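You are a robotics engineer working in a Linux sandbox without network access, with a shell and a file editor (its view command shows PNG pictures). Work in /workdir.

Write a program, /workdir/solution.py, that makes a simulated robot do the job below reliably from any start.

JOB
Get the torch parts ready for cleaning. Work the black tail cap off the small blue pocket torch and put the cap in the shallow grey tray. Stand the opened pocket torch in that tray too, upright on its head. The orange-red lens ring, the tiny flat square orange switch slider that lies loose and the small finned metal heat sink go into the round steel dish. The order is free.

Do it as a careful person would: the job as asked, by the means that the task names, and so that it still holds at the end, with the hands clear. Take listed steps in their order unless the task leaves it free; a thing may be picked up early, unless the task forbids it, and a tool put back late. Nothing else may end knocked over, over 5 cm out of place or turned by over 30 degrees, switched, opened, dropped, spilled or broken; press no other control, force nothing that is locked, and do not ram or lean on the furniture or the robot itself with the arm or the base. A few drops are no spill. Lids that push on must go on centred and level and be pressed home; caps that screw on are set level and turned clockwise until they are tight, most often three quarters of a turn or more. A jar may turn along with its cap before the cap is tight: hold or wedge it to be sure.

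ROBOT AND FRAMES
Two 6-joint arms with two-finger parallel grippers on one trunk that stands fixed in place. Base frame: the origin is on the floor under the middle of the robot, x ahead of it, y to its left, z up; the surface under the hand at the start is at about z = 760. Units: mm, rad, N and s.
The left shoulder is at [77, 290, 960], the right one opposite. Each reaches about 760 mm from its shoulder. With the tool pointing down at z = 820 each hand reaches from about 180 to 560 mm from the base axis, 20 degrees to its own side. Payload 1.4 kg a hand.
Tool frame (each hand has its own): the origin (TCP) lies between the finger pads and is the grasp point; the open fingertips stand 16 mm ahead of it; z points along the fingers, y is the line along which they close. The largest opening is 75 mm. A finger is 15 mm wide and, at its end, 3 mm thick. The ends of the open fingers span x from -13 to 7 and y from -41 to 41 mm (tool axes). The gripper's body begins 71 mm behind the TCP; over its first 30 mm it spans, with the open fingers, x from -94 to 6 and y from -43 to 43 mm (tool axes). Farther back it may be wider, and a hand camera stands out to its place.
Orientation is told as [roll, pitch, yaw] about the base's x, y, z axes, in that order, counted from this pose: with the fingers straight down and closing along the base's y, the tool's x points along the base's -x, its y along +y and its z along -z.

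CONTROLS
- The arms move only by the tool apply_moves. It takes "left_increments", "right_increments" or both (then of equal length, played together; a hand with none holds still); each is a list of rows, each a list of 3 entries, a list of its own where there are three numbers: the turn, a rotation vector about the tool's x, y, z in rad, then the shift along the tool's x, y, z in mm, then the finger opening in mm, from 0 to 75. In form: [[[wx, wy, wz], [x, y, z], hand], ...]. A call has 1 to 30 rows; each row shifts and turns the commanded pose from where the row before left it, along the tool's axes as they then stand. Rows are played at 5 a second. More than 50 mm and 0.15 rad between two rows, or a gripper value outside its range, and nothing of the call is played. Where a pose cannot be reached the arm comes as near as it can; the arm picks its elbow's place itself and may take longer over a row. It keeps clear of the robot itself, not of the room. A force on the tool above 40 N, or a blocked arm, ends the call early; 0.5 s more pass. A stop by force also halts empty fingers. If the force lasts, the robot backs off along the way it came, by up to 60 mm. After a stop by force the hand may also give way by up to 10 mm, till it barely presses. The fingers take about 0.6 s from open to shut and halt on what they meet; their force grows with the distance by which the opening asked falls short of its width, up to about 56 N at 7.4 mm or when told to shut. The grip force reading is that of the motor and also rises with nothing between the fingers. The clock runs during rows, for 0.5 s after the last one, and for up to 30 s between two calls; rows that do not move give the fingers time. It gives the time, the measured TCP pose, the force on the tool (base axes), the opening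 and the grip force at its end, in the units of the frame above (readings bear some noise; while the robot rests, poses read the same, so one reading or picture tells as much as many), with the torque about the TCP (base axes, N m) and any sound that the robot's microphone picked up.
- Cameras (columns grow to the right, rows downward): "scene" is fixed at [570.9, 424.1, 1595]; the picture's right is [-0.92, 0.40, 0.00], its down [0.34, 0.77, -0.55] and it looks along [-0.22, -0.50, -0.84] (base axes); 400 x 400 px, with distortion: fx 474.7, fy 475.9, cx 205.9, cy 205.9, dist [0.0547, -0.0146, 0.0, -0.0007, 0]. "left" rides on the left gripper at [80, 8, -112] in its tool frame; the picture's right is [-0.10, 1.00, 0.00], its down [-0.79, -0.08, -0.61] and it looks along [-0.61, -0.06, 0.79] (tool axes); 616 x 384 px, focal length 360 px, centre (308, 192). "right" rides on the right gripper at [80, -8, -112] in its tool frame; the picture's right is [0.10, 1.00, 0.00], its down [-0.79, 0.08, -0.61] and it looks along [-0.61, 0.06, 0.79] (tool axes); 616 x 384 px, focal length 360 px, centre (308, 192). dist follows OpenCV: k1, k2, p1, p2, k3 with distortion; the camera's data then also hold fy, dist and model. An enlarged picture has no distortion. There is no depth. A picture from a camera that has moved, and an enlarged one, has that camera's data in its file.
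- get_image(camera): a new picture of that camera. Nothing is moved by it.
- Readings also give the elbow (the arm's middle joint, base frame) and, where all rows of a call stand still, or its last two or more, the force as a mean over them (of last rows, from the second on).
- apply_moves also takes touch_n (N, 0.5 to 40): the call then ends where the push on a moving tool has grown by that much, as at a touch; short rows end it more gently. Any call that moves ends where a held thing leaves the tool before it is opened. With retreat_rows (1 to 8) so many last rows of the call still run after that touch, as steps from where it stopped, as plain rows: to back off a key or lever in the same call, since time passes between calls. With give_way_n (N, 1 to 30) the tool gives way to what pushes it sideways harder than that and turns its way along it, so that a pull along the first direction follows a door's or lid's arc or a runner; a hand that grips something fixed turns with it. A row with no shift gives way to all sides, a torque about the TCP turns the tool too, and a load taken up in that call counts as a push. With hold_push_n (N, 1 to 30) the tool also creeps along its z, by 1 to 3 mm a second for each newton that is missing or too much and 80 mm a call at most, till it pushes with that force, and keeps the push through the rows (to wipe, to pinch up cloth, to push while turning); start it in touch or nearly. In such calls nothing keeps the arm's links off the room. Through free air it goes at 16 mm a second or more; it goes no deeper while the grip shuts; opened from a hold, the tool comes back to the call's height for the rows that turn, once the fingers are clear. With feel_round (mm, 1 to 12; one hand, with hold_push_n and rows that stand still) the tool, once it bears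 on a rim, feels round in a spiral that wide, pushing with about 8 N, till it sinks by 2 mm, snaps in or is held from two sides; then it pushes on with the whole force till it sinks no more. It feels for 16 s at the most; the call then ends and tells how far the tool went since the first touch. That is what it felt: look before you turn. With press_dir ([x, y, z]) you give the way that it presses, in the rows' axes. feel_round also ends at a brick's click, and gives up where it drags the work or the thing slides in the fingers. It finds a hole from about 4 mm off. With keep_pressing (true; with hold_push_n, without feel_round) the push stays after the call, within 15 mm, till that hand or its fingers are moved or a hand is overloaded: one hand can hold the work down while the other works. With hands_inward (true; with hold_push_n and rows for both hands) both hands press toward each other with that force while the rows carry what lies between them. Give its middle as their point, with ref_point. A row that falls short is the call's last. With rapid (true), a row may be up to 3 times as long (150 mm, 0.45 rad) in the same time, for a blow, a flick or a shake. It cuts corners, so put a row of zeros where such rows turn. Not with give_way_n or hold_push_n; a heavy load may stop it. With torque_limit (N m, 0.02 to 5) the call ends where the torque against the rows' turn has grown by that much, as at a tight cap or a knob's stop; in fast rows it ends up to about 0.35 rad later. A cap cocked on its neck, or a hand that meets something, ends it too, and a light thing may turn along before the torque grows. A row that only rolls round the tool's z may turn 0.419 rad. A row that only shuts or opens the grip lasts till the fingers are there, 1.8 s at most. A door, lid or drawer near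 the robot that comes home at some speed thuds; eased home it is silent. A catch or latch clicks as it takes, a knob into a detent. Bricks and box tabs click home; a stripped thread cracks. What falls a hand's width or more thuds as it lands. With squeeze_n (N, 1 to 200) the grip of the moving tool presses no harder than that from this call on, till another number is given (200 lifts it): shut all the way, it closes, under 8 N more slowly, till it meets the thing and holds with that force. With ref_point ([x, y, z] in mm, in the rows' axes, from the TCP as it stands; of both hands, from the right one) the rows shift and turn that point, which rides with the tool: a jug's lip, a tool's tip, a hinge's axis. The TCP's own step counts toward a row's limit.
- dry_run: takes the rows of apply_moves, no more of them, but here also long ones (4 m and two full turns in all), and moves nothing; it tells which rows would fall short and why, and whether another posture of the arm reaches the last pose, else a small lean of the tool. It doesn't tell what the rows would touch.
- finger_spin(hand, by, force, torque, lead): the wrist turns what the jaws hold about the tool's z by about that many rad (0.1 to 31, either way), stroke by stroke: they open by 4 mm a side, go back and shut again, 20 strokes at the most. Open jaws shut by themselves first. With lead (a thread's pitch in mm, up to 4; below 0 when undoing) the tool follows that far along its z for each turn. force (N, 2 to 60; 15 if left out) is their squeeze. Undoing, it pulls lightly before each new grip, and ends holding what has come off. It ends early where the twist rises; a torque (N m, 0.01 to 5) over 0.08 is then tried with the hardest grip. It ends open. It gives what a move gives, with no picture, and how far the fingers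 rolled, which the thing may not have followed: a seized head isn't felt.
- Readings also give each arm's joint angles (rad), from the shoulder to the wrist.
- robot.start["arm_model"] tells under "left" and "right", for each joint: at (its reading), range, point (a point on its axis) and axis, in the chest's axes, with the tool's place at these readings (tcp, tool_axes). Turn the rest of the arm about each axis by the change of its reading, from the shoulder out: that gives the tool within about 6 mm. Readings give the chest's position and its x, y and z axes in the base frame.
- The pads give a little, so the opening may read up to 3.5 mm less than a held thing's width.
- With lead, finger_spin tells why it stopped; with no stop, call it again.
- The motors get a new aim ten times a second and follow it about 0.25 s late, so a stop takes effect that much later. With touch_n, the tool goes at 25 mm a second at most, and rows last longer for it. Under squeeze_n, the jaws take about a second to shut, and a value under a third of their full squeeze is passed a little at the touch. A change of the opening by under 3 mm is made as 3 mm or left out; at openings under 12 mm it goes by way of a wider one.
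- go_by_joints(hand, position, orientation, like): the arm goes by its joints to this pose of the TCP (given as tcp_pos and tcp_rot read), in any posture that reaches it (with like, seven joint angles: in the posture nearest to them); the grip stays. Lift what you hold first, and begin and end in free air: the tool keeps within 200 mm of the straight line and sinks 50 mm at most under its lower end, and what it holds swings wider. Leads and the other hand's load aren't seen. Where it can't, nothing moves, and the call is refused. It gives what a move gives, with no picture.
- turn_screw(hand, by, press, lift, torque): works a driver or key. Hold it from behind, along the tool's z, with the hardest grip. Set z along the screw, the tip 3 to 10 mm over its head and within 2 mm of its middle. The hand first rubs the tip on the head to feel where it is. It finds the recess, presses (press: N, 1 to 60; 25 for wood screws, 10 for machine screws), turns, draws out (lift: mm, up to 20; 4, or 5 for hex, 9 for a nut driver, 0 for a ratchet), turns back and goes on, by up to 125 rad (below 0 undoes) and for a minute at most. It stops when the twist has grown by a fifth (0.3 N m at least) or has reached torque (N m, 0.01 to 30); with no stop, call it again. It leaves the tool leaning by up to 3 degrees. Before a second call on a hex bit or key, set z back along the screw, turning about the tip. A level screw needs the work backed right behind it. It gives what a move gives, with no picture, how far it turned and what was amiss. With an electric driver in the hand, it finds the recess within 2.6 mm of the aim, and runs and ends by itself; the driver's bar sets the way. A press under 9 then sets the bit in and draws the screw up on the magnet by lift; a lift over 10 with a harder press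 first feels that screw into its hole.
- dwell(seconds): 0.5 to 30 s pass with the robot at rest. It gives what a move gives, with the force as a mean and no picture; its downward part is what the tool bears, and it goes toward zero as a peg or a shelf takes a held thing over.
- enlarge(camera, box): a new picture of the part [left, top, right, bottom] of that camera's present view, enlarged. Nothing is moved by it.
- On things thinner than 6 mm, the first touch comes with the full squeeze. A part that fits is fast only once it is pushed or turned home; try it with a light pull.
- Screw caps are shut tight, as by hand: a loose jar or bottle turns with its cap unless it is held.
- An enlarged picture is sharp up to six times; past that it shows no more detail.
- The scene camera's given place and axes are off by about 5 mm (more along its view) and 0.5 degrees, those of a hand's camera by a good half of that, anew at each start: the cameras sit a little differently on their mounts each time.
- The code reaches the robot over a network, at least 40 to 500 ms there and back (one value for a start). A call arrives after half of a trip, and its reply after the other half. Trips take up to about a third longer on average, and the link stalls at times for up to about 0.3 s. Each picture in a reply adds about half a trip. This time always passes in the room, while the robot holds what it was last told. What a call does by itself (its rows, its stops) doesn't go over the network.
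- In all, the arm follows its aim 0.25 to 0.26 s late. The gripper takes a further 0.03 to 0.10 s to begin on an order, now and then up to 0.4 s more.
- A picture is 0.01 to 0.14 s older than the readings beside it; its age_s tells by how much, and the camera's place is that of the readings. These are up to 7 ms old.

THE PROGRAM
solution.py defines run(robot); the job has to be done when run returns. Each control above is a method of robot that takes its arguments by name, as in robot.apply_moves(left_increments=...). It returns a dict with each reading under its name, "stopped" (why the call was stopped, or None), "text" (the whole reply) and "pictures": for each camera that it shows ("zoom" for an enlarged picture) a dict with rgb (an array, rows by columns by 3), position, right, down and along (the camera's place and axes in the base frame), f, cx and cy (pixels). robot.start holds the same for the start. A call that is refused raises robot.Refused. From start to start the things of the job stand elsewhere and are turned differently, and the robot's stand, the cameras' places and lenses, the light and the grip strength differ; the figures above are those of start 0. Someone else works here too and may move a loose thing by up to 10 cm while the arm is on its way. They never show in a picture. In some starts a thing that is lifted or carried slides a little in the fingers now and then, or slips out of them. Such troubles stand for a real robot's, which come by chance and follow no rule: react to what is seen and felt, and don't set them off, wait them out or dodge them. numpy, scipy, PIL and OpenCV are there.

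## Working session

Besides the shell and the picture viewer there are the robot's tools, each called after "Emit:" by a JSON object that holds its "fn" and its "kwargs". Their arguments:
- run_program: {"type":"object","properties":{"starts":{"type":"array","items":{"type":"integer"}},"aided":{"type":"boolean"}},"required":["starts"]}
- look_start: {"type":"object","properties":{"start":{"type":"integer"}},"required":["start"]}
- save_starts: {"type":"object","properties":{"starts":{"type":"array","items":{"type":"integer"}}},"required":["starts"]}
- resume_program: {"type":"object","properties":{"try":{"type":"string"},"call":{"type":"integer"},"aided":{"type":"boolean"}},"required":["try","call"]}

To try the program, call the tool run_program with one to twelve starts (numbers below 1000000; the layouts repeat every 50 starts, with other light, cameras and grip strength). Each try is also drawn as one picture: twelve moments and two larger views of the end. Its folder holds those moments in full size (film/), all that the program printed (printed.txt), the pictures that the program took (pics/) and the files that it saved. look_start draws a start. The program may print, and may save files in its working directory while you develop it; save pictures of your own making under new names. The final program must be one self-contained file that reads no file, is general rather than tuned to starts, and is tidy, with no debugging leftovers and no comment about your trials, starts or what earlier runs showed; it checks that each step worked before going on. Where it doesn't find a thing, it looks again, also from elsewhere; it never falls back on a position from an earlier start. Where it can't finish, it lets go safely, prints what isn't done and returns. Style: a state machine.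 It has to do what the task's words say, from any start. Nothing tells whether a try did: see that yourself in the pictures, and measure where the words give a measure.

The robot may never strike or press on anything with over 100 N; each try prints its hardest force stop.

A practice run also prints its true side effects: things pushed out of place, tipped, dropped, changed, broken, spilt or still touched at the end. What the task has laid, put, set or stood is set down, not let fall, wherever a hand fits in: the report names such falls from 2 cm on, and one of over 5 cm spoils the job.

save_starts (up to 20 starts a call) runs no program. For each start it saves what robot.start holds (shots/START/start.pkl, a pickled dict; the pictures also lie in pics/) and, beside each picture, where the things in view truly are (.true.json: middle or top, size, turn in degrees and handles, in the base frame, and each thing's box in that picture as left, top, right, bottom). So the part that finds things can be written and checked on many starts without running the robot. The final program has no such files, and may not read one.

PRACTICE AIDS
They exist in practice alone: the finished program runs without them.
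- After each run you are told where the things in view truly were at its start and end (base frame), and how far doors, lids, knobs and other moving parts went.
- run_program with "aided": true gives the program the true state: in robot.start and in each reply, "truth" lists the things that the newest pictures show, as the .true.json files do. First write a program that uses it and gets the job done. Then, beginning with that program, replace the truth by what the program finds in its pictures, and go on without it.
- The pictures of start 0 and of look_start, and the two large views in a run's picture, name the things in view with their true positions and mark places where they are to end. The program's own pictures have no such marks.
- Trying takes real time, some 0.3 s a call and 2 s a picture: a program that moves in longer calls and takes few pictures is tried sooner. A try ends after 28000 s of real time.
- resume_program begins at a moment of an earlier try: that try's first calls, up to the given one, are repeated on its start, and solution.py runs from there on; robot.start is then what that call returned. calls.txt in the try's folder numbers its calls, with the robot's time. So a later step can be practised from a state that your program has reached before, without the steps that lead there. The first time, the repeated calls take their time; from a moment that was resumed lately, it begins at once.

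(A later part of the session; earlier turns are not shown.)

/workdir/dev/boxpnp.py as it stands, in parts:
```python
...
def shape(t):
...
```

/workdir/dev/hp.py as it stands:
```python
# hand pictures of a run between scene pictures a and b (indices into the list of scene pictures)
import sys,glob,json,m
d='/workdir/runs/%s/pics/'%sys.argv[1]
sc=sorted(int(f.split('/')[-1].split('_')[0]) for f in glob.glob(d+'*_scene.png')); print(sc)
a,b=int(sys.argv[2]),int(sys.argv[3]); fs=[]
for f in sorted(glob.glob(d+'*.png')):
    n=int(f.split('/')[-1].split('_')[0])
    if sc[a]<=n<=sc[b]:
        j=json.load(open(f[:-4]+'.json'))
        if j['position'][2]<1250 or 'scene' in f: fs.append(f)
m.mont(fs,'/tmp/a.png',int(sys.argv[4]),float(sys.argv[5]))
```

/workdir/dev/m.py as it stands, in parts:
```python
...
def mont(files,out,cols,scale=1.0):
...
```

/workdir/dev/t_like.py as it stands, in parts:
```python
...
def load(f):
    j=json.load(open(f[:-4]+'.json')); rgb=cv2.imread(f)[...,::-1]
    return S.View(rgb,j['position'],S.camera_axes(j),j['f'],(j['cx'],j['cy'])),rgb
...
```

Emit:
{"fn": "run_program", "kwargs": {"starts": [169,102,103,111,125,126,127,128,152,166]}}

```text
start 169: the program ran to its end; ended at 377 s after 272 calls; force stops 0; side effects: none; picture: runs/033_start169/film.png
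truly, at the start (base frame, mm): pocket torch middle [572.0, -144.0, 798.0], turned -20.0 degrees; parts tray top [528.0, -351.0, 764.0], turned 141.0 degrees; lens ring middle [475.0, -144.0, 765.0], turned -95.0 degrees; steel dish middle [636.0, 12.0, 781.0], turned 30.0 degrees; switch cap middle [578.0, 179.0, 761.0], turned -35.0 degrees; used heat sink middle [653.0, 171.0, 766.0], turned 136.0 degrees; torch tail cap middle [572.0, -144.0, 844.0], turned -20.0 degrees; pocket torch switch middle [567.0, -158.0, 802.0], slid to -0.0 (shut 0.0, open 6.0); parts tray middle [528.0, -351.0, 772.0], turned 141.0 degrees
truly, at the end (base frame, mm): pocket torch middle [575.0, -375.0, 802.0], turned -46.0 degrees; parts tray top [528.0, -351.0, 764.0], turned 141.0 degrees; lens ring middle [642.0, 24.0, 788.0], turned -70.0 degrees; steel dish middle [632.0, 24.0, 781.0], turned 34.0 degrees; used heat sink middle [645.0, 18.0, 775.0], turned 158.0 degrees; torch tail cap middle [491.0, -326.0, 772.0], turned -39.0 degrees; parts tray middle [528.0, -351.0, 772.0], turned 141.0 degrees
truly, parts that move: pocket torch switch slides from 0 (shut) to 6 (open) mm: -0 at the start, -0 to -0 on the way, -0 at the end; volume knob turns from 0 (shut) to 270 (open) degrees: 70 at the start, 70 to 70 on the way, 70 at the end; red clip jaw turns from 0 (shut) to 14 (open) degrees: -0 at the start, -0 to -0 on the way, -0 at the end; bass knob turns from -135 (shut) to 135 (open) degrees: -0 at the start, -0 to -0 on the way, -0 at the end; treble knob turns from -135 (shut) to 135 (open) degrees: 50 at the start, 50 to 50 on the way, 50 at the end; small black clip jaw turns from 0 (shut) to 14 (open) degrees: -0 at the start, -0 to -0 on the way, -0 at the end

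start 102: the program ran to its end; ended at 337 s after 266 calls; force stops 0; side effects: none; picture: runs/033_start102/film.png
truly, at the start (base frame, mm): pocket torch middle [450.0, -34.0, 798.0], turned 69.0 degrees; parts tray top [600.0, -181.0, 764.0], turned -1.0 degrees; lens ring middle [489.0, 58.0, 765.0], turned 93.0 degrees; steel dish middle [586.0, 115.0, 781.0], turned 77.0 degrees; switch cap middle [395.0, 120.0, 761.0], turned -30.0 degrees; used heat sink middle [532.0, 348.0, 766.0], turned -24.0 degrees; torch tail cap middle [450.0, -34.0, 844.0], turned 69.0 degrees; parts tray middle [600.0, -181.0, 772.0], turned -1.0 degrees
truly, at the end (base frame, mm): pocket torch middle [635.0, -176.0, 802.0], turned 47.0 degrees; parts tray top [600.0, -181.0, 764.0], turned -1.0 degrees; lens ring middle [602.0, 107.0, 787.0], turned 79.0 degrees; steel dish middle [591.0, 112.0, 781.0], turned 77.0 degrees; switch cap middle [602.0, 107.0, 769.0], turned -21.0 degrees; used heat sink middle [587.0, 111.0, 775.0], turned -23.0 degrees; sponge middle [520.0, 650.0, 776.0]; torch tail cap middle [553.0, -178.0, 772.0], turned 51.0 degrees
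truly, parts that move: pocket torch switch slides from 0 (shut) to 6 (open) mm: -0 at the start, -0 to -0 on the way, -0 at the end; volume knob turns from 0 (shut) to 270 (open) degrees: 70 at the start, 70 to 70 on the way, 70 at the end; bass knob turns from -135 (shut) to 135 (open) degrees: -0 at the start, -0 to -0 on the way, -0 at the end; treble knob turns from -135 (shut) to 135 (open) degrees: 50 at the start, 50 to 50 on the way, 50 at the end; red clip jaw turns from 0 (shut) to 14 (open) degrees: -0 at the start, -0 to -0 on the way, -0 at the end; cell tester sliding contact slides from 0 (shut) to 12 (open) mm: 0 at the start, 0 to 0 on the way, 0 at the end; phone power button slides from 0 (shut) to 0 (open) mm: -0 at the start, -0 to -0 on the way, -0 at the end; phone volume down button slides from 0 (shut) to 0 (open) mm: -0 at the start, -0 to -0 on the way, -0 at the end

start 103: the program ran to its end; ended at 382 s after 262 calls; force stops 0; side effects: none; picture: runs/033_start103/film.png
truly, at the start (base frame, mm): pocket torch middle [573.0, -16.0, 798.0], turned -39.0 degrees; parts tray top [471.0, -279.0, 764.0], turned 6.0 degrees; lens ring middle [393.0, 28.0, 765.0], turned -116.0 degrees; steel dish middle [564.0, 214.0, 781.0], turned 59.0 degrees; switch cap middle [340.0, 83.0, 761.0], turned 104.0 degrees; used heat sink middle [390.0, 224.0, 766.0], turned -146.0 degrees; torch tail cap middle [573.0, -16.0, 844.0], turned -39.0 degrees; parts tray middle [471.0, -279.0, 772.0], turned 6.0 degrees; pocket torch switch middle [563.0, -28.0, 802.0], slid to -0.0 (shut 0.0, open 6.0); treble knob middle [649.0, 152.0, 771.0], turned to 50.0 degrees (shut -135.0, open 135.0); bass knob middle [654.0, 133.0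, 771.0], turned to -0.0 degrees (shut -135.0, open 135.0); stylus middle [620.0, -301.0, 764.0], turned 75.0 degrees; volume knob middle [658.0, 114.0, 771.0], turned to 70.0 degrees (shut 0.0, open 270.0)
truly, at the end (base frame, mm): pocket torch middle [519.0, -274.0, 802.0], turned -67.0 degrees; parts tray top [471.0, -279.0, 764.0], turned 6.0 degrees; lens ring middle [568.0, 214.0, 788.0], turned -81.0 degrees; steel dish middle [564.0, 214.0, 781.0], turned 59.0 degrees; switch cap middle [576.0, 213.0, 768.0], turned 172.0 degrees; used heat sink middle [559.0, 215.0, 775.0], turned 173.0 degrees; torch tail cap middle [428.0, -286.0, 772.0], turned -63.0 degrees; parts tray middle [471.0, -279.0, 772.0], turned 6.0 degrees; pocket torch switch middle [506.0, -280.0, 806.0], slid to -0.0 (shut 0.0, open 6.0); block battery middle [605.0, -479.0, 768.0], turned 82.0 degrees
truly, parts that move: pocket torch switch slides from 0 (shut) to 6 (open) mm: -0 at the start, -0 to -0 on the way, -0 at the end; treble knob turns from -135 (shut) to 135 (open) degrees: 50 at the start, 50 to 50 on the way, 50 at the end; bass knob turns from -135 (shut) to 135 (open) degrees: -0 at the start, -0 to -0 on the way, -0 at the end; volume knob turns from 0 (shut) to 270 (open) degrees: 70 at the start, 70 to 70 on the way, 70 at the end; red clip jaw turns from 0 (shut) to 14 (open) degrees: -0 at the start, -0 to -0 on the way, -0 at the end

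start 111: the program ran to its end; ended at 331 s after 279 calls; force stops 0; side effects: none; picture: runs/033_start111/film.png
truly, at the start (base frame, mm): pocket torch middle [564.0, -82.0, 798.0], turned 92.0 degrees; parts tray top [530.0, -244.0, 764.0], turned 108.0 degrees; lens ring middle [468.0, 157.0, 765.0], turned 79.0 degrees; steel dish middle [655.0, 157.0, 781.0], turned -52.0 degrees; switch cap middle [512.0, 185.0, 761.0], turned 71.0 degrees; used heat sink middle [517.0, 304.0, 766.0], turned 176.0 degrees; torch tail cap middle [564.0, -82.0, 844.0], turned 92.0 degrees; parts tray middle [530.0, -244.0, 772.0], turned 108.0 degrees
truly, at the end (base frame, mm): pocket torch middle [541.0, -278.0, 802.0], turned 70.0 degrees; parts tray top [530.0, -242.0, 764.0], turned 108.0 degrees; lens ring middle [663.0, 151.0, 788.0], turned 83.0 degrees; steel dish middle [658.0, 155.0, 781.0], turned -44.0 degrees; switch cap middle [675.0, 147.0, 768.0], turned -6.0 degrees; used heat sink middle [660.0, 145.0, 775.0], turned 165.0 degrees; parts tray middle [530.0, -242.0, 772.0], turned 108.0 degrees; torch tail cap middle [511.0, -195.0, 772.0], turned 80.0 degrees
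truly, parts that move: volume knob turns from 0 (shut) to 270 (open) degrees: 70 at the start, 70 to 70 on the way, 70 at the end; bass knob turns from -135 (shut) to 135 (open) degrees: -0 at the start, -0 to -0 on the way, -0 at the end; treble knob turns from -135 (shut) to 135 (open) degrees: 50 at the start, 50 to 50 on the way, 50 at the end; red clip jaw turns from 0 (shut) to 14 (open) degrees: -0 at the start, -0 to -0 on the way, -0 at the end; pocket torch switch slides from 0 (shut) to 6 (open) mm: -0 at the start, -0 to -0 on the way, -0 at the end

start 125: the program ran to its end; ended at 341 s after 299 calls; force stops 0; side effects: none; picture: runs/033_start125/film.png
truly, at the start (base frame, mm): pocket torch middle [547.0, -176.0, 798.0], turned -161.0 degrees; parts tray top [397.0, -265.0, 764.0], turned -99.0 degrees; lens ring middle [418.0, -62.0, 765.0], turned 127.0 degrees; steel dish middle [412.0, 53.0, 781.0], turned 157.0 degrees; switch cap middle [420.0, 207.0, 761.0], turned -104.0 degrees; used heat sink middle [512.0, 333.0, 766.0], turned -97.0 degrees; parts tray middle [397.0, -265.0, 772.0], turned -99.0 degrees; torch tail cap middle [547.0, -176.0, 844.0], turned -161.0 degrees; pocket torch switch middle [542.0, -162.0, 802.0], slid to -0.0 (shut 0.0, open 6.0); block battery middle [605.0, -529.0, 768.0], turned 82.0 degrees; treble knob middle [649.0, 102.0, 771.0], turned to 50.0 degrees (shut -135.0, open 135.0); glass fuse middle [606.0, -610.0, 763.0], turned -75.0 degrees; bass knob middle [654.0, 83.0, 771.0], turned to -0.0 degrees (shut -135.0, open 135.0)
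truly, at the end (base frame, mm): pocket torch middle [397.0, -223.0, 802.0], turned -164.0 degrees; parts tray top [397.0, -265.0, 764.0], turned -99.0 degrees; lens ring middle [417.0, 51.0, 787.0], turned 138.0 degrees; steel dish middle [414.0, 51.0, 781.0], turned 157.0 degrees; switch cap middle [428.0, 43.0, 768.0], turned -124.0 degrees; used heat sink middle [417.0, 51.0, 775.0], turned -124.0 degrees; torch tail cap middle [388.0, -313.0, 772.0], turned -176.0 degrees; parts tray middle [397.0, -265.0, 772.0], turned -99.0 degrees; pocket torch switch middle [393.0, -208.0, 806.0], slid to -0.0 (shut 0.0, open 6.0); stylus middle [620.0, -351.0, 764.0], turned 75.0 degrees; block battery middle [605.0, -529.0, 768.0], turned 82.0 degrees
truly, parts that move: pocket torch switch slides from 0 (shut) to 6 (open) mm: -0 at the start, -0 to -0 on the way, -0 at the end; treble knob turns from -135 (shut) to 135 (open) degrees: 50 at the start, 50 to 50 on the way, 50 at the end; bass knob turns from -135 (shut) to 135 (open) degrees: -0 at the start, -0 to -0 on the way, -0 at the end; red clip jaw turns from 0 (shut) to 14 (open) degrees: -0 at the start, -0 to -0 on the way, -0 at the end; volume knob turns from 0 (shut) to 270 (open) degrees: 70 at the start, 70 to 70 on the way, 70 at the end; cell tester sliding contact slides from 0 (shut) to 12 (open) mm: 0 at the start, 0 to 0 on the way, 0 at the end

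start 126: the program ran to its end; ended at 351 s after 259 calls; force stops 0; side effects: none; picture: runs/033_start126/film.png
truly, at the start (base frame, mm): pocket torch middle [456.0, -50.0, 798.0], turned -85.0 degrees; parts tray top [542.0, -222.0, 764.0], turned -103.0 degrees; lens ring middle [447.0, 21.0, 765.0], turned 75.0 degrees; steel dish middle [575.0, 68.0, 781.0], turned 8.0 degrees; switch cap middle [396.0, 294.0, 761.0], turned 140.0 degrees; used heat sink middle [479.0, 166.0, 766.0], turned 178.0 degrees; torch tail cap middle [456.0, -50.0, 844.0], turned -85.0 degrees; pocket torch switch middle [441.0, -51.0, 802.0], slid to -0.0 (shut 0.0, open 6.0); parts tray middle [542.0, -222.0, 772.0], turned -103.0 degrees; treble knob middle [699.0, 152.0, 771.0], turned to 50.0 degrees (shut -135.0, open 135.0); bass knob middle [704.0, 133.0, 771.0], turned to -0.0 degrees (shut -135.0, open 135.0)
truly, at the end (base frame, mm): pocket torch middle [555.0, -181.0, 802.0], turned -102.0 degrees; parts tray top [542.0, -218.0, 764.0], turned -104.0 degrees; lens ring middle [591.0, 58.0, 789.0], turned 79.0 degrees; steel dish middle [581.0, 65.0, 781.0], turned 9.0 degrees; switch cap middle [584.0, 61.0, 768.0], turned 158.0 degrees; used heat sink middle [595.0, 60.0, 776.0], turned 163.0 degrees; torch tail cap middle [520.0, -265.0, 772.0], turned -116.0 degrees; pocket torch switch middle [541.0, -178.0, 806.0], slid to -0.0 (shut 0.0, open 6.0); parts tray middle [542.0, -218.0, 772.0], turned -104.0 degrees
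truly, parts that move: pocket torch switch slides from 0 (shut) to 6 (open) mm: -0 at the start, -0 to -0 on the way, -0 at the end; treble knob turns from -135 (shut) to 135 (open) degrees: 50 at the start, 50 to 50 on the way, 50 at the end; bass knob turns from -135 (shut) to 135 (open) degrees: -0 at the start, -0 to -0 on the way, -0 at the end; volume knob turns from 0 (shut) to 270 (open) degrees: 70 at the start, 70 to 70 on the way, 70 at the end; red clip jaw turns from 0 (shut) to 14 (open) degrees: -0 at the start, -0 to -0 on the way, -0 at the end; cell tester sliding contact slides from 0 (shut) to 12 (open) mm: 0 at the start, 0 to 0 on the way, 0 at the end; small black clip jaw turns from 0 (shut) to 14 (open) degrees: -0 at the start, -0 to -0 on the way, -0 at the end

start 127: the program ran to its end; ended at 433 s after 262 calls; force stops 0; side effects: none; picture: runs/033_start127/film.png
truly, at the start (base frame, mm): pocket torch middle [597.0, -47.0, 798.0], turned 143.0 degrees; parts tray top [460.0, -212.0, 764.0], turned -54.0 degrees; lens ring middle [479.0, -24.0, 765.0], turned -142.0 degrees; steel dish middle [616.0, 207.0, 781.0], turned 85.0 degrees; switch cap middle [509.0, 193.0, 761.0], turned -101.0 degrees; used heat sink middle [507.0, 230.0, 766.0], turned 84.0 degrees; parts tray middle [460.0, -212.0, 772.0], turned -54.0 degrees; torch tail cap middle [597.0, -47.0, 844.0], turned 143.0 degrees; pocket torch switch middle [606.0, -35.0, 802.0], slid to -0.0 (shut 0.0, open 6.0)
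truly, at the end (base frame, mm): pocket torch middle [490.0, -243.0, 802.0], turned 126.0 degrees; parts tray top [460.0, -212.0, 764.0], turned -54.0 degrees; lens ring middle [631.0, 205.0, 789.0], turned -88.0 degrees; steel dish middle [620.0, 206.0, 781.0], turned 86.0 degrees; switch cap middle [639.0, 204.0, 768.0], turned -9.0 degrees; used heat sink middle [630.0, 202.0, 776.0], turned 80.0 degrees; pocket torch switch middle [502.0, -234.0, 806.0], slid to -0.0 (shut 0.0, open 6.0); torch tail cap middle [424.0, -171.0, 772.0], turned 140.0 degrees; parts tray middle [460.0, -212.0, 772.0], turned -54.0 degrees
truly, parts that move: pocket torch switch slides from 0 (shut) to 6 (open) mm: -0 at the start, -0 to -0 on the way, -0 at the end; red clip jaw turns from 0 (shut) to 14 (open) degrees: -0 at the start, -0 to -0 on the way, -0 at the end; volume knob turns from 0 (shut) to 270 (open) degrees: 70 at the start, 70 to 70 on the way, 70 at the end; bass knob turns from -135 (shut) to 135 (open) degrees: -0 at the start, -0 to -0 on the way, -0 at the end; treble knob turns from -135 (shut) to 135 (open) degrees: 50 at the start, 50 to 50 on the way, 50 at the end

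start 128: the program ran to its end; ended at 347 s after 263 calls; force stops 0; side effects: none; picture: runs/033_start128/film.png
truly, at the start (base frame, mm): pocket torch middle [350.0, -132.0, 798.0], turned 131.0 degrees; parts tray top [449.0, -312.0, 764.0], turned -129.0 degrees; lens ring middle [409.0, -12.0, 765.0], turned -16.0 degrees; steel dish middle [519.0, 26.0, 781.0], turned -108.0 degrees; switch cap middle [390.0, 139.0, 761.0], turned -45.0 degrees; used heat sink middle [497.0, 210.0, 766.0], turned 164.0 degrees; torch tail cap middle [350.0, -132.0, 844.0], turned 131.0 degrees; pocket torch switch middle [361.0, -122.0, 802.0], slid to -0.0 (shut 0.0, open 6.0); parts tray middle [449.0, -312.0, 772.0], turned -129.0 degrees; stylus middle [620.0, -401.0, 764.0], turned 75.0 degrees; torch reflector middle [711.0, -257.0, 777.0], turned -58.0 degrees; treble knob middle [649.0, 52.0, 771.0], turned to 50.0 degrees (shut -135.0, open 135.0)
truly, at the end (base frame, mm): pocket torch middle [489.0, -279.0, 802.0], turned 104.0 degrees; parts tray top [449.0, -312.0, 764.0], turned -129.0 degrees; lens ring middle [528.0, 18.0, 788.0], turned 25.0 degrees; steel dish middle [520.0, 25.0, 781.0], turned -107.0 degrees; switch cap middle [528.0, 14.0, 768.0], turned -29.0 degrees; used heat sink middle [515.0, 22.0, 775.0], turned 151.0 degrees; torch tail cap middle [431.0, -351.0, 772.0], turned 92.0 degrees; parts tray middle [449.0, -312.0, 772.0], turned -129.0 degrees; pocket torch switch middle [504.0, -275.0, 806.0], slid to -0.0 (shut 0.0, open 6.0); stylus middle [620.0, -401.0, 764.0], turned 75.0 degrees
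truly, parts that move: pocket torch switch slides from 0 (shut) to 6 (open) mm: -0 at the start, -0 to -0 on the way, -0 at the end; treble knob turns from -135 (shut) to 135 (open) degrees: 50 at the start, 50 to 50 on the way, 50 at the end; volume knob turns from 0 (shut) to 270 (open) degrees: 70 at the start, 70 to 70 on the way, 70 at the end; bass knob turns from -135 (shut) to 135 (open) degrees: -0 at the start, -0 to -0 on the way, -0 at the end; red clip jaw turns from 0 (shut) to 14 (open) degrees: -0 at the start, -0 to -0 on the way, -0 at the end

start 152: the program ran to its end; ended at 350 s after 287 calls; force stops 0; side effects: none; picture: runs/033_start152/film.png
truly, at the start (base frame, mm): pocket torch middle [450.0, -34.0, 798.0], turned 69.0 degrees; parts tray top [600.0, -181.0, 764.0], turned -1.0 degrees; lens ring middle [489.0, 58.0, 765.0], turned 93.0 degrees; steel dish middle [586.0, 115.0, 781.0], turned 77.0 degrees; switch cap middle [395.0, 120.0, 761.0], turned -30.0 degrees; used heat sink middle [532.0, 348.0, 766.0], turned -25.0 degrees; torch tail cap middle [450.0, -34.0, 844.0], turned 69.0 degrees; parts tray middle [600.0, -181.0, 772.0], turned -1.0 degrees
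truly, at the end (base frame, mm): pocket torch middle [632.0, -177.0, 802.0], turned 46.0 degrees; parts tray top [600.0, -181.0, 764.0], turned -1.0 degrees; lens ring middle [600.0, 112.0, 786.0], turned 57.0 degrees; steel dish middle [591.0, 114.0, 781.0], turned 78.0 degrees; switch cap middle [599.0, 110.0, 768.0], turned -21.0 degrees; used heat sink middle [582.0, 114.0, 775.0], turned -22.0 degrees; sponge middle [520.0, 650.0, 776.0]; torch tail cap middle [548.0, -197.0, 772.0], turned 45.0 degrees
truly, parts that move: pocket torch switch slides from 0 (shut) to 6 (open) mm: -0 at the start, -0 to -0 on the way, -0 at the end; volume knob turns from 0 (shut) to 270 (open) degrees: 70 at the start, 70 to 70 on the way, 70 at the end; bass knob turns from -135 (shut) to 135 (open) degrees: -0 at the start, -0 to -0 on the way, -0 at the end; treble knob turns from -135 (shut) to 135 (open) degrees: 50 at the start, 50 to 50 on the way, 50 at the end; red clip jaw turns from 0 (shut) to 14 (open) degrees: -0 at the start, -0 to -0 on the way, -0 at the end; cell tester sliding contact slides from 0 (shut) to 12 (open) mm: 0 at the start, 0 to 0 on the way, 0 at the end; phone power button slides from 0 (shut) to 0 (open) mm: -0 at the start, -0 to -0 on the way, -0 at the end

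start 166: the program ran to its end; ended at 350 s after 266 calls; force stops 0; side effects: none; picture: runs/033_start166/film.png
truly, at the start (base frame, mm): pocket torch middle [523.0, -14.0, 798.0], turned 164.0 degrees; parts tray top [478.0, -221.0, 764.0], turned -15.0 degrees; lens ring middle [439.0, 23.0, 765.0], turned -26.0 degrees; steel dish middle [601.0, 132.0, 781.0], turned -96.0 degrees; switch cap middle [371.0, 235.0, 761.0], turned -138.0 degrees; used heat sink middle [420.0, 166.0, 766.0], turned 33.0 degrees; torch tail cap middle [523.0, -14.0, 844.0], turned 164.0 degrees; parts tray middle [478.0, -221.0, 772.0], turned -15.0 degrees; pocket torch switch middle [527.0, 0.0, 802.0], slid to -0.0 (shut 0.0, open 6.0)
truly, at the end (base frame, mm): pocket torch middle [445.0, -211.0, 802.0], turned 146.0 degrees; parts tray top [478.0, -220.0, 764.0], turned -15.0 degrees; lens ring middle [601.0, 132.0, 783.0], turned -9.0 degrees; steel dish middle [606.0, 130.0, 781.0], turned -96.0 degrees; switch cap middle [624.0, 124.0, 768.0], turned 164.0 degrees; used heat sink middle [618.0, 127.0, 777.0], turned 74.0 degrees; parts tray middle [478.0, -220.0, 772.0], turned -15.0 degrees; torch tail cap middle [527.0, -233.0, 772.0], turned 136.0 degrees
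truly, parts that move: pocket torch switch slides from 0 (shut) to 6 (open) mm: -0 at the start, -0 to -0 on the way, -0 at the end; volume knob turns from 0 (shut) to 270 (open) degrees: 70 at the start, 70 to 70 on the way, 70 at the end; bass knob turns from -135 (shut) to 135 (open) degrees: -0 at the start, -0 to -0 on the way, -0 at the end; treble knob turns from -135 (shut) to 135 (open) degrees: 50 at the start, 50 to 50 on the way, 50 at the end; red clip jaw turns from 0 (shut) to 14 (open) degrees: -0 at the start, -0 to -0 on the way, -0 at the end; small black clip jaw turns from 0 (shut) to 14 (open) degrees: -0 at the start, -0 to -0 on the way, -0 at the end; phone power button slides from 0 (shut) to 0 (open) mm: -0 at the start, -0 to -0 on the way, -0 at the end
```

```bash
cd /workdir/dev; cat > dishpics.py <<'EOF'
# the close-up of each look into the dish (last hand picture before each of the last three surveys)
import sys,glob,json,m
fs=[]
for r in sys.argv[2:]:
    d='/workdir/runs/%s/pics/'%r; P=sorted(glob.glob(d+'*.png')); got=[]
    for i,f in enumerate(P):
        if f.endswith('_scene.png') and i>3 and json.load(open(P[i-1][:-4]+'.json'))['position'][2]<1250: got.append(P[i-1])
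    fs+=got[-int(sys.argv[1]):]
m.mont(fs,'/tmp/a.png',min(len(fs),5),0.6)
EOF
python3 dishpics.py 3 033_start169; diff v027_final.py ../solution.py; md5sum ../solution.py v033.py
```

```text
1064a1065,1075
> def is_loose_slider(view, fit):
>     """Whether the fit covers the slider's shade of orange, alone on a bare ground: no red lead, icon or switch."""
>     inside = painted(view, SLIDER, fit)
>     distance = cv2.distanceTransform(np.uint8(~inside), cv2.DIST_L2, 3) / view.pixels_per_mm(fit.p)
>     ground = (distance > 2) & (distance < 7) & view.usable
>     bare = (view.grey > 65) & (np.ptp(view.rgb, axis=2) < 0.3 * (view.grey + 15))
>     r, g, b = np.median(view.rgb[inside], axis=0)
>     return (0.04 < (g - b) / (r - g + 1) < 0.45 and np.sum(bare & ground) > 0.6 * ground.sum()
>             and np.sum(view.colours["orange"] & ground) < 0.12 * ground.sum())
> 
> 
1081c1092,1093
<         found = best_of(camera.look(spot, 30), spot, 15, 0.75 if forms[0] is CAP else 0.62)
---
>         close_up = camera.look(spot, 30)
>         found = best_of(close_up, spot, 15, 0.75 if forms[0] is CAP else 0.62)
1083c1095,1096
<             return found
---
>             if forms[0] is not SLIDER or is_loose_slider(close_up, found[1]):
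>                 return found
1221a1235,1236
>             far_off = [Grip(deg(-skew), 35.0, head, deg(skew)) for skew in range(-45, 46, 15)]
>             ways += ways_to_pinch(hand, fit, far_off, (40, 45, 50), 40, 250)
1371c1386
<         hand.fly(*viewing_pose(hand, dish.p, hand.azimuth(dish.p), 5))
---
>         hand.fly(*viewing_pose(hand, dish.p, hand.azimuth(dish.p), 25))
1439d1453
<         self.placed.discard(self.thing)
1471a1486
>         self.placed.discard(self.thing)
1513c1528,1529
<             fit = self.glimpse(hand, form, fit, 15, 0.5 if form.top < 25 else 6.0) or fit
---
>             if form.channel != "any" or way.lean < deg(38):  # seen flatter, bare edges merge with what lies behind
>                 fit = self.glimpse(hand, form, fit, 15, 0.5 if form.top < 25 else 6.0) or fit
1671,1674c1687,1688
<         if vessel is DISH:
<             if not self.look_into_dish(hand):
<                 raise Trouble(f"{NAMES[thing]} is not to be seen in the dish")
<         else:
---
>         masked_by_ring = thing is SLIDER and RING in self.placed
>         if vessel is TRAY:
1676d1689
<             self.placed.add(thing)
1677a1691,1693
>         elif not self.look_into_dish(hand) and not masked_by_ring:
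>             raise Trouble(f"{NAMES[thing]} is not to be seen in the dish")
>         self.placed.add(thing)
cb496da45eaecad94b08f48479f47a2b  ../solution.py
cb496da45eaecad94b08f48479f47a2b  v033.py
```

View /tmp/a.png

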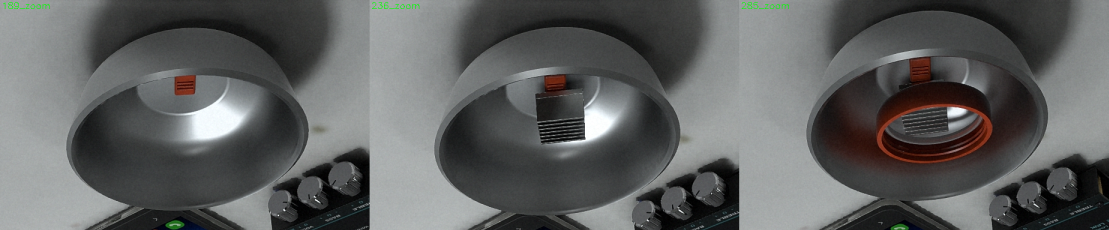

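Emit:
{"fn": "run_program", "kwargs": {"starts": [40,41,42,43,44,45,46,47,48,49]}}

```text
start 40: the program ran to its end; ended at 262 s after 275 calls; force stops 0; side effects: none; picture: runs/034_start40/film.png
truly, at the start (base frame, mm): pocket torch middle [666.0, 17.0, 798.0], turned 131.0 degrees; parts tray top [566.0, -296.0, 764.0], turned 56.0 degrees; lens ring middle [491.0, 57.0, 765.0], turned -33.0 degrees; steel dish middle [661.0, 194.0, 781.0], turned -102.0 degrees; switch cap middle [424.0, 225.0, 761.0], turned 94.0 degrees; used heat sink middle [542.0, 160.0, 766.0], turned -61.0 degrees; parts tray middle [566.0, -296.0, 772.0], turned 56.0 degrees; torch tail cap middle [666.0, 17.0, 844.0], turned 131.0 degrees
truly, at the end (base frame, mm): pocket torch middle [666.0, 17.0, 798.0], turned 131.0 degrees; parts tray top [566.0, -296.0, 764.0], turned 56.0 degrees; lens ring middle [656.0, 193.0, 784.0], turned -13.0 degrees; steel dish middle [665.0, 193.0, 781.0], turned -101.0 degrees; switch cap middle [681.0, 187.0, 768.0], turned 79.0 degrees; used heat sink middle [672.0, 189.0, 776.0], turned -10.0 degrees; parts tray middle [566.0, -296.0, 772.0], turned 56.0 degrees
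truly, parts that move: treble knob turns from -135 (shut) to 135 (open) degrees: 50 at the start, 50 to 50 on the way, 50 at the end; bass knob turns from -135 (shut) to 135 (open) degrees: -0 at the start, -0 to -0 on the way, -0 at the end; volume knob turns from 0 (shut) to 270 (open) degrees: 70 at the start, 70 to 70 on the way, 70 at the end; cell tester sliding contact slides from 0 (shut) to 12 (open) mm: 0 at the start, 0 to 0 on the way, 0 at the end; pocket torch switch slides from 0 (shut) to 6 (open) mm: -0 at the start, -0 to -0 on the way, -0 at the end; red clip jaw turns from 0 (shut) to 14 (open) degrees: -0 at the start, -0 to -0 on the way, -0 at the end
take: the pocket torch is out of reach
take: the pocket torch is out of reach
take: the pocket torch is out of reach
take: the pocket torch is out of reach
take: the pocket torch is out of reach
take: the pocket torch is out of reach
not done: the pocket torch is not opened, and it and its cap are not in the tray

start 41: the program ran to its end; ended at 380 s after 320 calls; force stops 0; side effects: none; picture: runs/034_start41/film.png
truly, at the start (base frame, mm): pocket torch middle [498.0, -34.0, 798.0], turned 104.0 degrees; parts tray top [523.0, -251.0, 764.0], turned 80.0 degrees; lens ring middle [439.0, 82.0, 765.0], turned -19.0 degrees; steel dish middle [653.0, 195.0, 781.0], turned -90.0 degrees; switch cap middle [479.0, 239.0, 761.0], turned -108.0 degrees; used heat sink middle [481.0, 149.0, 766.0], turned -40.0 degrees; torch tail cap middle [498.0, -34.0, 844.0], turned 104.0 degrees; pocket torch switch middle [513.0, -30.0, 802.0], slid to -0.0 (shut 0.0, open 6.0); parts tray middle [523.0, -251.0, 772.0], turned 80.0 degrees
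truly, at the end (base frame, mm): pocket torch middle [529.0, -207.0, 802.0], turned 84.0 degrees; parts tray top [523.0, -251.0, 764.0], turned 80.0 degrees; lens ring middle [673.0, 189.0, 785.0], turned 4.0 degrees; steel dish middle [661.0, 190.0, 781.0], turned -94.0 degrees; switch cap middle [668.0, 185.0, 784.0], turned 168.0 degrees; used heat sink middle [667.0, 181.0, 773.0], turned -12.0 degrees; torch tail cap middle [509.0, -294.0, 772.0], turned 67.0 degrees; parts tray middle [523.0, -251.0, 772.0], turned 80.0 degrees
truly, parts that move: pocket torch switch slides from 0 (shut) to 6 (open) mm: -0 at the start, -0 to -0 on the way, -0 at the end; volume knob turns from 0 (shut) to 270 (open) degrees: 70 at the start, 70 to 70 on the way, 70 at the end; bass knob turns from -135 (shut) to 135 (open) degrees: -0 at the start, -0 to -0 on the way, -0 at the end; treble knob turns from -135 (shut) to 135 (open) degrees: 50 at the start, 50 to 50 on the way, 50 at the end; red clip jaw turns from 0 (shut) to 14 (open) degrees: -0 at the start, -0 to -0 on the way, -0 at the end; small black clip jaw turns from 0 (shut) to 14 (open) degrees: -0 at the start, -0 to -0 on the way, -0 at the end
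take: the switch slider is not where it was
take: the left fingers shut to 0.0 mm instead of 14

start 42: the program ran to its end; ended at 562 s after 342 calls; force stops 0; side effects: none; picture: runs/034_start42/film.png
truly, at the start (base frame, mm): pocket torch middle [452.0, 25.0, 798.0], turned -6.0 degrees; parts tray top [453.0, -339.0, 764.0], turned 54.0 degrees; lens ring middle [516.0, -46.0, 765.0], turned -8.0 degrees; steel dish middle [545.0, 72.0, 781.0], turned -172.0 degrees; switch cap middle [449.0, 111.0, 761.0], turned -5.0 degrees; used heat sink middle [343.0, 244.0, 766.0], turned 91.0 degrees; torch tail cap middle [452.0, 25.0, 844.0], turned -6.0 degrees; pocket torch switch middle [450.0, 10.0, 802.0], slid to -0.0 (shut 0.0, open 6.0); parts tray middle [453.0, -339.0, 772.0], turned 54.0 degrees; treble knob middle [649.0, 52.0, 771.0], turned to 50.0 degrees (shut -135.0, open 135.0); bass knob middle [654.0, 33.0, 771.0], turned to -0.0 degrees (shut -135.0, open 135.0)
truly, at the end (base frame, mm): pocket torch middle [483.0, -302.0, 802.0], turned -45.0 degrees; parts tray top [454.0, -334.0, 764.0], turned 54.0 degrees; lens ring middle [558.0, 70.0, 787.0], turned -26.0 degrees; steel dish middle [548.0, 72.0, 781.0], turned -172.0 degrees; switch cap middle [560.0, 65.0, 768.0], turned -21.0 degrees; used heat sink middle [543.0, 68.0, 775.0], turned 68.0 degrees; torch tail cap middle [422.0, -367.0, 772.0], turned -58.0 degrees; pocket torch switch middle [472.0, -313.0, 806.0], slid to -0.0 (shut 0.0, open 6.0); parts tray middle [454.0, -334.0, 772.0], turned 54.0 degrees; stylus middle [620.0, -401.0, 764.0], turned 75.0 degrees
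truly, parts that move: pocket torch switch slides from 0 (shut) to 6 (open) mm: -0 at the start, -0 to -0 on the way, -0 at the end; treble knob turns from -135 (shut) to 135 (open) degrees: 50 at the start, 50 to 50 on the way, 50 at the end; bass knob turns from -135 (shut) to 135 (open) degrees: -0 at the start, -0 to -0 on the way, -0 at the end; volume knob turns from 0 (shut) to 270 (open) degrees: 70 at the start, 70 to 70 on the way, 70 at the end; red clip jaw turns from 0 (shut) to 14 (open) degrees: -0 at the start, -0 to -0 on the way, -0 at the end; cell tester sliding contact slides from 0 (shut) to 12 (open) mm: 0 at the start, 0 to 0 on the way, 0 at the end; small black clip jaw turns from 0 (shut) to 14 (open) degrees: -0 at the start, -0 to -0 on the way, -0 at the end
take: the lens ring is not where it was
take: the lens ring is not where it was
take: the left fingers shut to 0.0 mm instead of 50

start 43: the program ran to its end; ended at 372 s after 257 calls; force stops 0; side effects: none; picture: runs/034_start43/film.png
truly, at the start (base frame, mm): pocket torch middle [634.0, -5.0, 798.0], turned -70.0 degrees; parts tray top [499.0, -224.0, 764.0], turned -163.0 degrees; lens ring middle [489.0, -12.0, 765.0], turned -97.0 degrees; steel dish middle [672.0, 223.0, 781.0], turned 25.0 degrees; switch cap middle [538.0, 174.0, 761.0], turned -123.0 degrees; used heat sink middle [546.0, 235.0, 766.0], turned -78.0 degrees; parts tray middle [499.0, -224.0, 772.0], turned -163.0 degrees; torch tail cap middle [634.0, -5.0, 844.0], turned -70.0 degrees; pocket torch switch middle [620.0, -10.0, 802.0], slid to -0.0 (shut 0.0, open 6.0)
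truly, at the end (base frame, mm): pocket torch middle [549.0, -204.0, 802.0], turned -80.0 degrees; parts tray top [499.0, -224.0, 764.0], turned -163.0 degrees; lens ring middle [684.0, 215.0, 787.0], turned -78.0 degrees; steel dish middle [674.0, 218.0, 781.0], turned 24.0 degrees; switch cap middle [682.0, 214.0, 769.0], turned -97.0 degrees; used heat sink middle [671.0, 216.0, 775.0], turned -97.0 degrees; torch tail cap middle [460.0, -232.0, 772.0], turned -91.0 degrees; parts tray middle [499.0, -224.0, 772.0], turned -163.0 degrees; pocket torch switch middle [534.0, -207.0, 806.0], slid to -0.0 (shut 0.0, open 6.0)
truly, parts that move: pocket torch switch slides from 0 (shut) to 6 (open) mm: -0 at the start, -0 to -0 on the way, -0 at the end; volume knob turns from 0 (shut) to 270 (open) degrees: 70 at the start, 70 to 70 on the way, 70 at the end; bass knob turns from -135 (shut) to 135 (open) degrees: -0 at the start, -0 to -0 on the way, -0 at the end; treble knob turns from -135 (shut) to 135 (open) degrees: 50 at the start, 50 to 50 on the way, 50 at the end; red clip jaw turns from 0 (shut) to 14 (open) degrees: -0 at the start, -0 to -0 on the way, -0 at the end

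start 44: the program ran to its end; ended at 404 s after 305 calls; force stops 0; side effects: none; picture: runs/034_start44/film.png
truly, at the start (base frame, mm): pocket torch middle [560.0, -52.0, 798.0], turned 42.0 degrees; parts tray top [550.0, -274.0, 764.0], turned -173.0 degrees; lens ring middle [469.0, -46.0, 765.0], turned 159.0 degrees; steel dish middle [490.0, 118.0, 781.0], turned -42.0 degrees; switch cap middle [596.0, 263.0, 761.0], turned 156.0 degrees; used heat sink middle [521.0, 386.0, 766.0], turned -176.0 degrees; torch tail cap middle [560.0, -52.0, 844.0], turned 42.0 degrees; parts tray middle [550.0, -274.0, 772.0], turned -173.0 degrees
truly, at the end (base frame, mm): pocket torch middle [603.0, -265.0, 802.0], turned 19.0 degrees; parts tray top [550.0, -273.0, 764.0], turned -173.0 degrees; lens ring middle [497.0, 124.0, 788.0], turned -180.0 degrees; steel dish middle [493.0, 119.0, 781.0], turned -42.0 degrees; switch cap middle [495.0, 115.0, 768.0], turned 159.0 degrees; used heat sink middle [502.0, 124.0, 775.0], turned 161.0 degrees; torch tail cap middle [511.0, -279.0, 772.0], turned 16.0 degrees; parts tray middle [550.0, -273.0, 772.0], turned -173.0 degrees
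truly, parts that move: red clip jaw turns from 0 (shut) to 14 (open) degrees: -0 at the start, -0 to -0 on the way, -0 at the end; volume knob turns from 0 (shut) to 270 (open) degrees: 70 at the start, 70 to 70 on the way, 70 at the end; bass knob turns from -135 (shut) to 135 (open) degrees: -0 at the start, -0 to -0 on the way, -0 at the end; treble knob turns from -135 (shut) to 135 (open) degrees: 50 at the start, 50 to 50 on the way, 50 at the end; pocket torch switch slides from 0 (shut) to 6 (open) mm: -0 at the start, -0 to -0 on the way, -0 at the end; cell tester sliding contact slides from 0 (shut) to 12 (open) mm: 0 at the start, 0 to 0 on the way, 0 at the end
take: the heat sink is not where it was

start 45: the program ran to its end; ended at 471 s after 292 calls; force stops 0; side effects: none; picture: runs/034_start45/film.png
truly, at the start (base frame, mm): pocket torch middle [538.0, 15.0, 798.0], turned 25.0 degrees; parts tray top [458.0, -217.0, 764.0], turned 37.0 degrees; lens ring middle [398.0, 39.0, 765.0], turned 67.0 degrees; steel dish middle [610.0, 158.0, 781.0], turned 124.0 degrees; switch cap middle [447.0, 244.0, 761.0], turned -77.0 degrees; used heat sink middle [515.0, 229.0, 766.0], turned -80.0 degrees; torch tail cap middle [538.0, 15.0, 844.0], turned 25.0 degrees; parts tray middle [458.0, -217.0, 772.0], turned 37.0 degrees; pocket torch switch middle [544.0, 1.0, 802.0], slid to -0.0 (shut 0.0, open 6.0)
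truly, at the end (base frame, mm): pocket torch middle [494.0, -203.0, 802.0], turned 7.0 degrees; parts tray top [457.0, -220.0, 764.0], turned 38.0 degrees; lens ring middle [615.0, 167.0, 786.0], turned 96.0 degrees; steel dish middle [619.0, 162.0, 781.0], turned 125.0 degrees; switch cap middle [637.0, 162.0, 768.0], turned -104.0 degrees; used heat sink middle [623.0, 169.0, 775.0], turned -108.0 degrees; torch tail cap middle [389.0, -260.0, 772.0], turned -2.0 degrees; parts tray middle [457.0, -220.0, 772.0], turned 38.0 degrees; pocket torch switch middle [496.0, -218.0, 806.0], slid to -0.0 (shut 0.0, open 6.0)
truly, parts that move: pocket torch switch slides from 0 (shut) to 6 (open) mm: -0 at the start, -0 to -0 on the way, -0 at the end; volume knob turns from 0 (shut) to 270 (open) degrees: 70 at the start, 70 to 70 on the way, 70 at the end; bass knob turns from -135 (shut) to 135 (open) degrees: -0 at the start, -0 to -0 on the way, -0 at the end; treble knob turns from -135 (shut) to 135 (open) degrees: 50 at the start, 50 to 50 on the way, 50 at the end; red clip jaw turns from 0 (shut) to 14 (open) degrees: -0 at the start, -0 to -0 on the way, -0 at the end; cell tester sliding contact slides from 0 (shut) to 12 (open) mm: 0 at the start, 0 to 0 on the way, 0 at the end

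start 46: the program ran to its end; ended at 405 s after 258 calls; force stops 0; side effects: none; picture: runs/034_start46/film.png
truly, at the start (base frame, mm): pocket torch middle [483.0, -124.0, 798.0], turned -154.0 degrees; parts tray top [534.0, -380.0, 764.0], turned 126.0 degrees; lens ring middle [504.0, -37.0, 765.0], turned -88.0 degrees; steel dish middle [570.0, 73.0, 781.0], turned 180.0 degrees; switch cap middle [583.0, 140.0, 761.0], turned -83.0 degrees; used heat sink middle [557.0, 220.0, 766.0], turned -174.0 degrees; torch tail cap middle [483.0, -124.0, 844.0], turned -154.0 degrees; pocket torch switch middle [476.0, -111.0, 802.0], slid to -0.0 (shut 0.0, open 6.0); parts tray middle [534.0, -380.0, 772.0], turned 126.0 degrees
truly, at the end (base frame, mm): pocket torch middle [553.0, -421.0, 802.0], turned 170.0 degrees; parts tray top [534.0, -380.0, 764.0], turned 126.0 degrees; lens ring middle [578.0, 76.0, 787.0], turned -76.0 degrees; steel dish middle [574.0, 72.0, 781.0], turned 180.0 degrees; switch cap middle [583.0, 62.0, 768.0], turned -20.0 degrees; used heat sink middle [574.0, 77.0, 775.0], turned 161.0 degrees; torch tail cap middle [496.0, -337.0, 772.0], turned -180.0 degrees; pocket torch switch middle [556.0, -406.0, 806.0], slid to -0.0 (shut 0.0, open 6.0); parts tray middle [534.0, -380.0, 772.0], turned 126.0 degrees
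truly, parts that move: pocket torch switch slides from 0 (shut) to 6 (open) mm: -0 at the start, -0 to -0 on the way, -0 at the end; volume knob turns from 0 (shut) to 270 (open) degrees: 70 at the start, 70 to 70 on the way, 70 at the end; bass knob turns from -135 (shut) to 135 (open) degrees: -0 at the start, -0 to -0 on the way, -0 at the end; treble knob turns from -135 (shut) to 135 (open) degrees: 50 at the start, 50 to 50 on the way, 50 at the end; red clip jaw turns from 0 (shut) to 14 (open) degrees: -0 at the start, -0 to -0 on the way, -0 at the end

start 47: the program ran to its end; ended at 411 s after 279 calls; force stops 0; side effects: none; picture: runs/034_start47/film.png
truly, at the start (base frame, mm): pocket torch middle [593.0, -49.0, 798.0], turned 51.0 degrees; parts tray top [471.0, -317.0, 764.0], turned 138.0 degrees; lens ring middle [400.0, -45.0, 765.0], turned 91.0 degrees; steel dish middle [549.0, 81.0, 781.0], turned 65.0 degrees; switch cap middle [498.0, 155.0, 761.0], turned 66.0 degrees; used heat sink middle [557.0, 204.0, 766.0], turned 54.0 degrees; parts tray middle [471.0, -317.0, 772.0], turned 138.0 degrees; torch tail cap middle [593.0, -49.0, 844.0], turned 51.0 degrees
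truly, at the end (base frame, mm): pocket torch middle [515.0, -352.0, 802.0], turned 20.0 degrees; parts tray top [471.0, -316.0, 764.0], turned 138.0 degrees; lens ring middle [556.0, 73.0, 784.0], turned 113.0 degrees; steel dish middle [549.0, 77.0, 781.0], turned 66.0 degrees; switch cap middle [556.0, 70.0, 768.0], turned -26.0 degrees; used heat sink middle [542.0, 82.0, 773.0], turned 64.0 degrees; torch tail cap middle [451.0, -292.0, 772.0], turned 21.0 degrees; parts tray middle [471.0, -316.0, 772.0], turned 138.0 degrees; sponge middle [520.0, 650.0, 776.0]
truly, parts that move: volume knob turns from 0 (shut) to 270 (open) degrees: 70 at the start, 70 to 70 on the way, 70 at the end; bass knob turns from -135 (shut) to 135 (open) degrees: -0 at the start, -0 to -0 on the way, -0 at the end; treble knob turns from -135 (shut) to 135 (open) degrees: 50 at the start, 50 to 50 on the way, 50 at the end; red clip jaw turns from 0 (shut) to 14 (open) degrees: -0 at the start, -0 to -0 on the way, -0 at the end; pocket torch switch slides from 0 (shut) to 6 (open) mm: -0 at the start, -0 to -0 on the way, -0 at the end; phone power button slides from 0 (shut) to 0 (open) mm: -0 at the start, -0 to -0 on the way, -0 at the end

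start 48: the program ran to its end; ended at 362 s after 258 calls; force stops 0; side effects: none; picture: runs/034_start48/film.png
truly, at the start (base frame, mm): pocket torch middle [581.0, 17.0, 798.0], turned -159.0 degrees; parts tray top [453.0, -270.0, 764.0], turned 171.0 degrees; lens ring middle [442.0, 114.0, 765.0], turned -25.0 degrees; steel dish middle [502.0, 279.0, 781.0], turned -98.0 degrees; switch cap middle [414.0, 258.0, 761.0], turned -169.0 degrees; used heat sink middle [570.0, 367.0, 766.0], turned -79.0 degrees; torch tail cap middle [581.0, 17.0, 844.0], turned -159.0 degrees; parts tray middle [453.0, -270.0, 772.0], turned 171.0 degrees; pocket torch switch middle [576.0, 31.0, 802.0], slid to -0.0 (shut 0.0, open 6.0)
truly, at the end (base frame, mm): pocket torch middle [415.0, -266.0, 802.0], turned 176.0 degrees; parts tray top [454.0, -273.0, 764.0], turned 170.0 degrees; lens ring middle [515.0, 283.0, 788.0], turned 0.0 degrees; steel dish middle [503.0, 280.0, 781.0], turned -98.0 degrees; switch cap middle [510.0, 283.0, 768.0], turned 177.0 degrees; used heat sink middle [507.0, 281.0, 776.0], turned -96.0 degrees; pocket torch switch middle [416.0, -251.0, 806.0], slid to -0.0 (shut 0.0, open 6.0); parts tray middle [454.0, -273.0, 772.0], turned 170.0 degrees; torch tail cap middle [503.0, -277.0, 772.0], turned 168.0 degrees
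truly, parts that move: pocket torch switch slides from 0 (shut) to 6 (open) mm: -0 at the start, -0 to -0 on the way, -0 at the end; volume knob turns from 0 (shut) to 270 (open) degrees: 70 at the start, 70 to 70 on the way, 70 at the end; bass knob turns from -135 (shut) to 135 (open) degrees: -0 at the start, -0 to -0 on the way, -0 at the end; treble knob turns from -135 (shut) to 135 (open) degrees: 50 at the start, 50 to 50 on the way, 50 at the end; red clip jaw turns from 0 (shut) to 14 (open) degrees: -0 at the start, -0 to -0 on the way, -0 at the end; cell tester sliding contact slides from 0 (shut) to 12 (open) mm: 0 at the start, 0 to 0 on the way, 0 at the end

start 49: the program ran to its end; ended at 418 s after 303 calls; force stops 0; side effects: none; picture: runs/034_start49/film.png
truly, at the start (base frame, mm): pocket torch middle [547.0, -36.0, 798.0], turned -11.0 degrees; parts tray top [471.0, -322.0, 764.0], turned 14.0 degrees; lens ring middle [357.0, 80.0, 765.0], turned 49.0 degrees; steel dish middle [557.0, 178.0, 781.0], turned -161.0 degrees; switch cap middle [447.0, -1.0, 761.0], turned -1.0 degrees; used heat sink middle [538.0, 308.0, 766.0], turned 133.0 degrees; torch tail cap middle [547.0, -36.0, 844.0], turned -11.0 degrees; pocket torch switch middle [544.0, -51.0, 802.0], slid to -0.0 (shut 0.0, open 6.0); parts tray middle [471.0, -322.0, 772.0], turned 14.0 degrees; treble knob middle [649.0, 102.0, 771.0], turned to 50.0 degrees (shut -135.0, open 135.0); bass knob middle [654.0, 83.0, 771.0], turned to -0.0 degrees (shut -135.0, open 135.0); volume knob middle [658.0, 64.0, 771.0], turned to 70.0 degrees (shut 0.0, open 270.0)
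truly, at the end (base frame, mm): pocket torch middle [520.0, -310.0, 802.0], turned -43.0 degrees; parts tray top [471.0, -319.0, 764.0], turned 13.0 degrees; lens ring middle [559.0, 181.0, 784.0], turned 67.0 degrees; steel dish middle [559.0, 176.0, 781.0], turned -163.0 degrees; used heat sink middle [560.0, 163.0, 776.0], turned 157.0 degrees; torch tail cap middle [429.0, -325.0, 772.0], turned -47.0 degrees; parts tray middle [471.0, -319.0, 772.0], turned 13.0 degrees; sponge middle [470.0, 650.0, 776.0]; stylus middle [620.0, -351.0, 764.0], turned 75.0 degrees
truly, parts that move: pocket torch switch slides from 0 (shut) to 6 (open) mm: -0 at the start, -0 to -0 on the way, -0 at the end; treble knob turns from -135 (shut) to 135 (open) degrees: 50 at the start, 50 to 50 on the way, 50 at the end; bass knob turns from -135 (shut) to 135 (open) degrees: -0 at the start, -0 to -0 on the way, -0 at the end; volume knob turns from 0 (shut) to 270 (open) degrees: 70 at the start, 70 to 70 on the way, 70 at the end; red clip jaw turns from 0 (shut) to 14 (open) degrees: -0 at the start, -0 to -0 on the way, -0 at the end; cell tester sliding contact slides from 0 (shut) to 12 (open) mm: 0 at the start, 0 to 0 on the way, 0 at the end
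```

```bash
cd /workdir/dev; python3 dishpics.py 1 034_start49; cp /tmp/a.png /tmp/c.png; python3 hp.py 034_start41 2 4 6 0.5; cp /tmp/a.png /tmp/b.png;  python3 hp.py 034_start42 4 7 6 0.5; python3 - <<'EOF'
import cv2,numpy as np
I=[cv2.imread('/tmp/%s.png'%n) for n in 'bac']
w=max(i.shape[1] for i in I)
cv2.imwrite('/tmp/a.png',np.vstack([np.pad(i,((0,6),(0,w-i.shape[1]),(0,0))) for i in I]))
EOF
```

```text
[0, 6, 143, 164, 191, 237, 288, 333]
[0, 6, 140, 180, 220, 244, 265, 320, 363]
```

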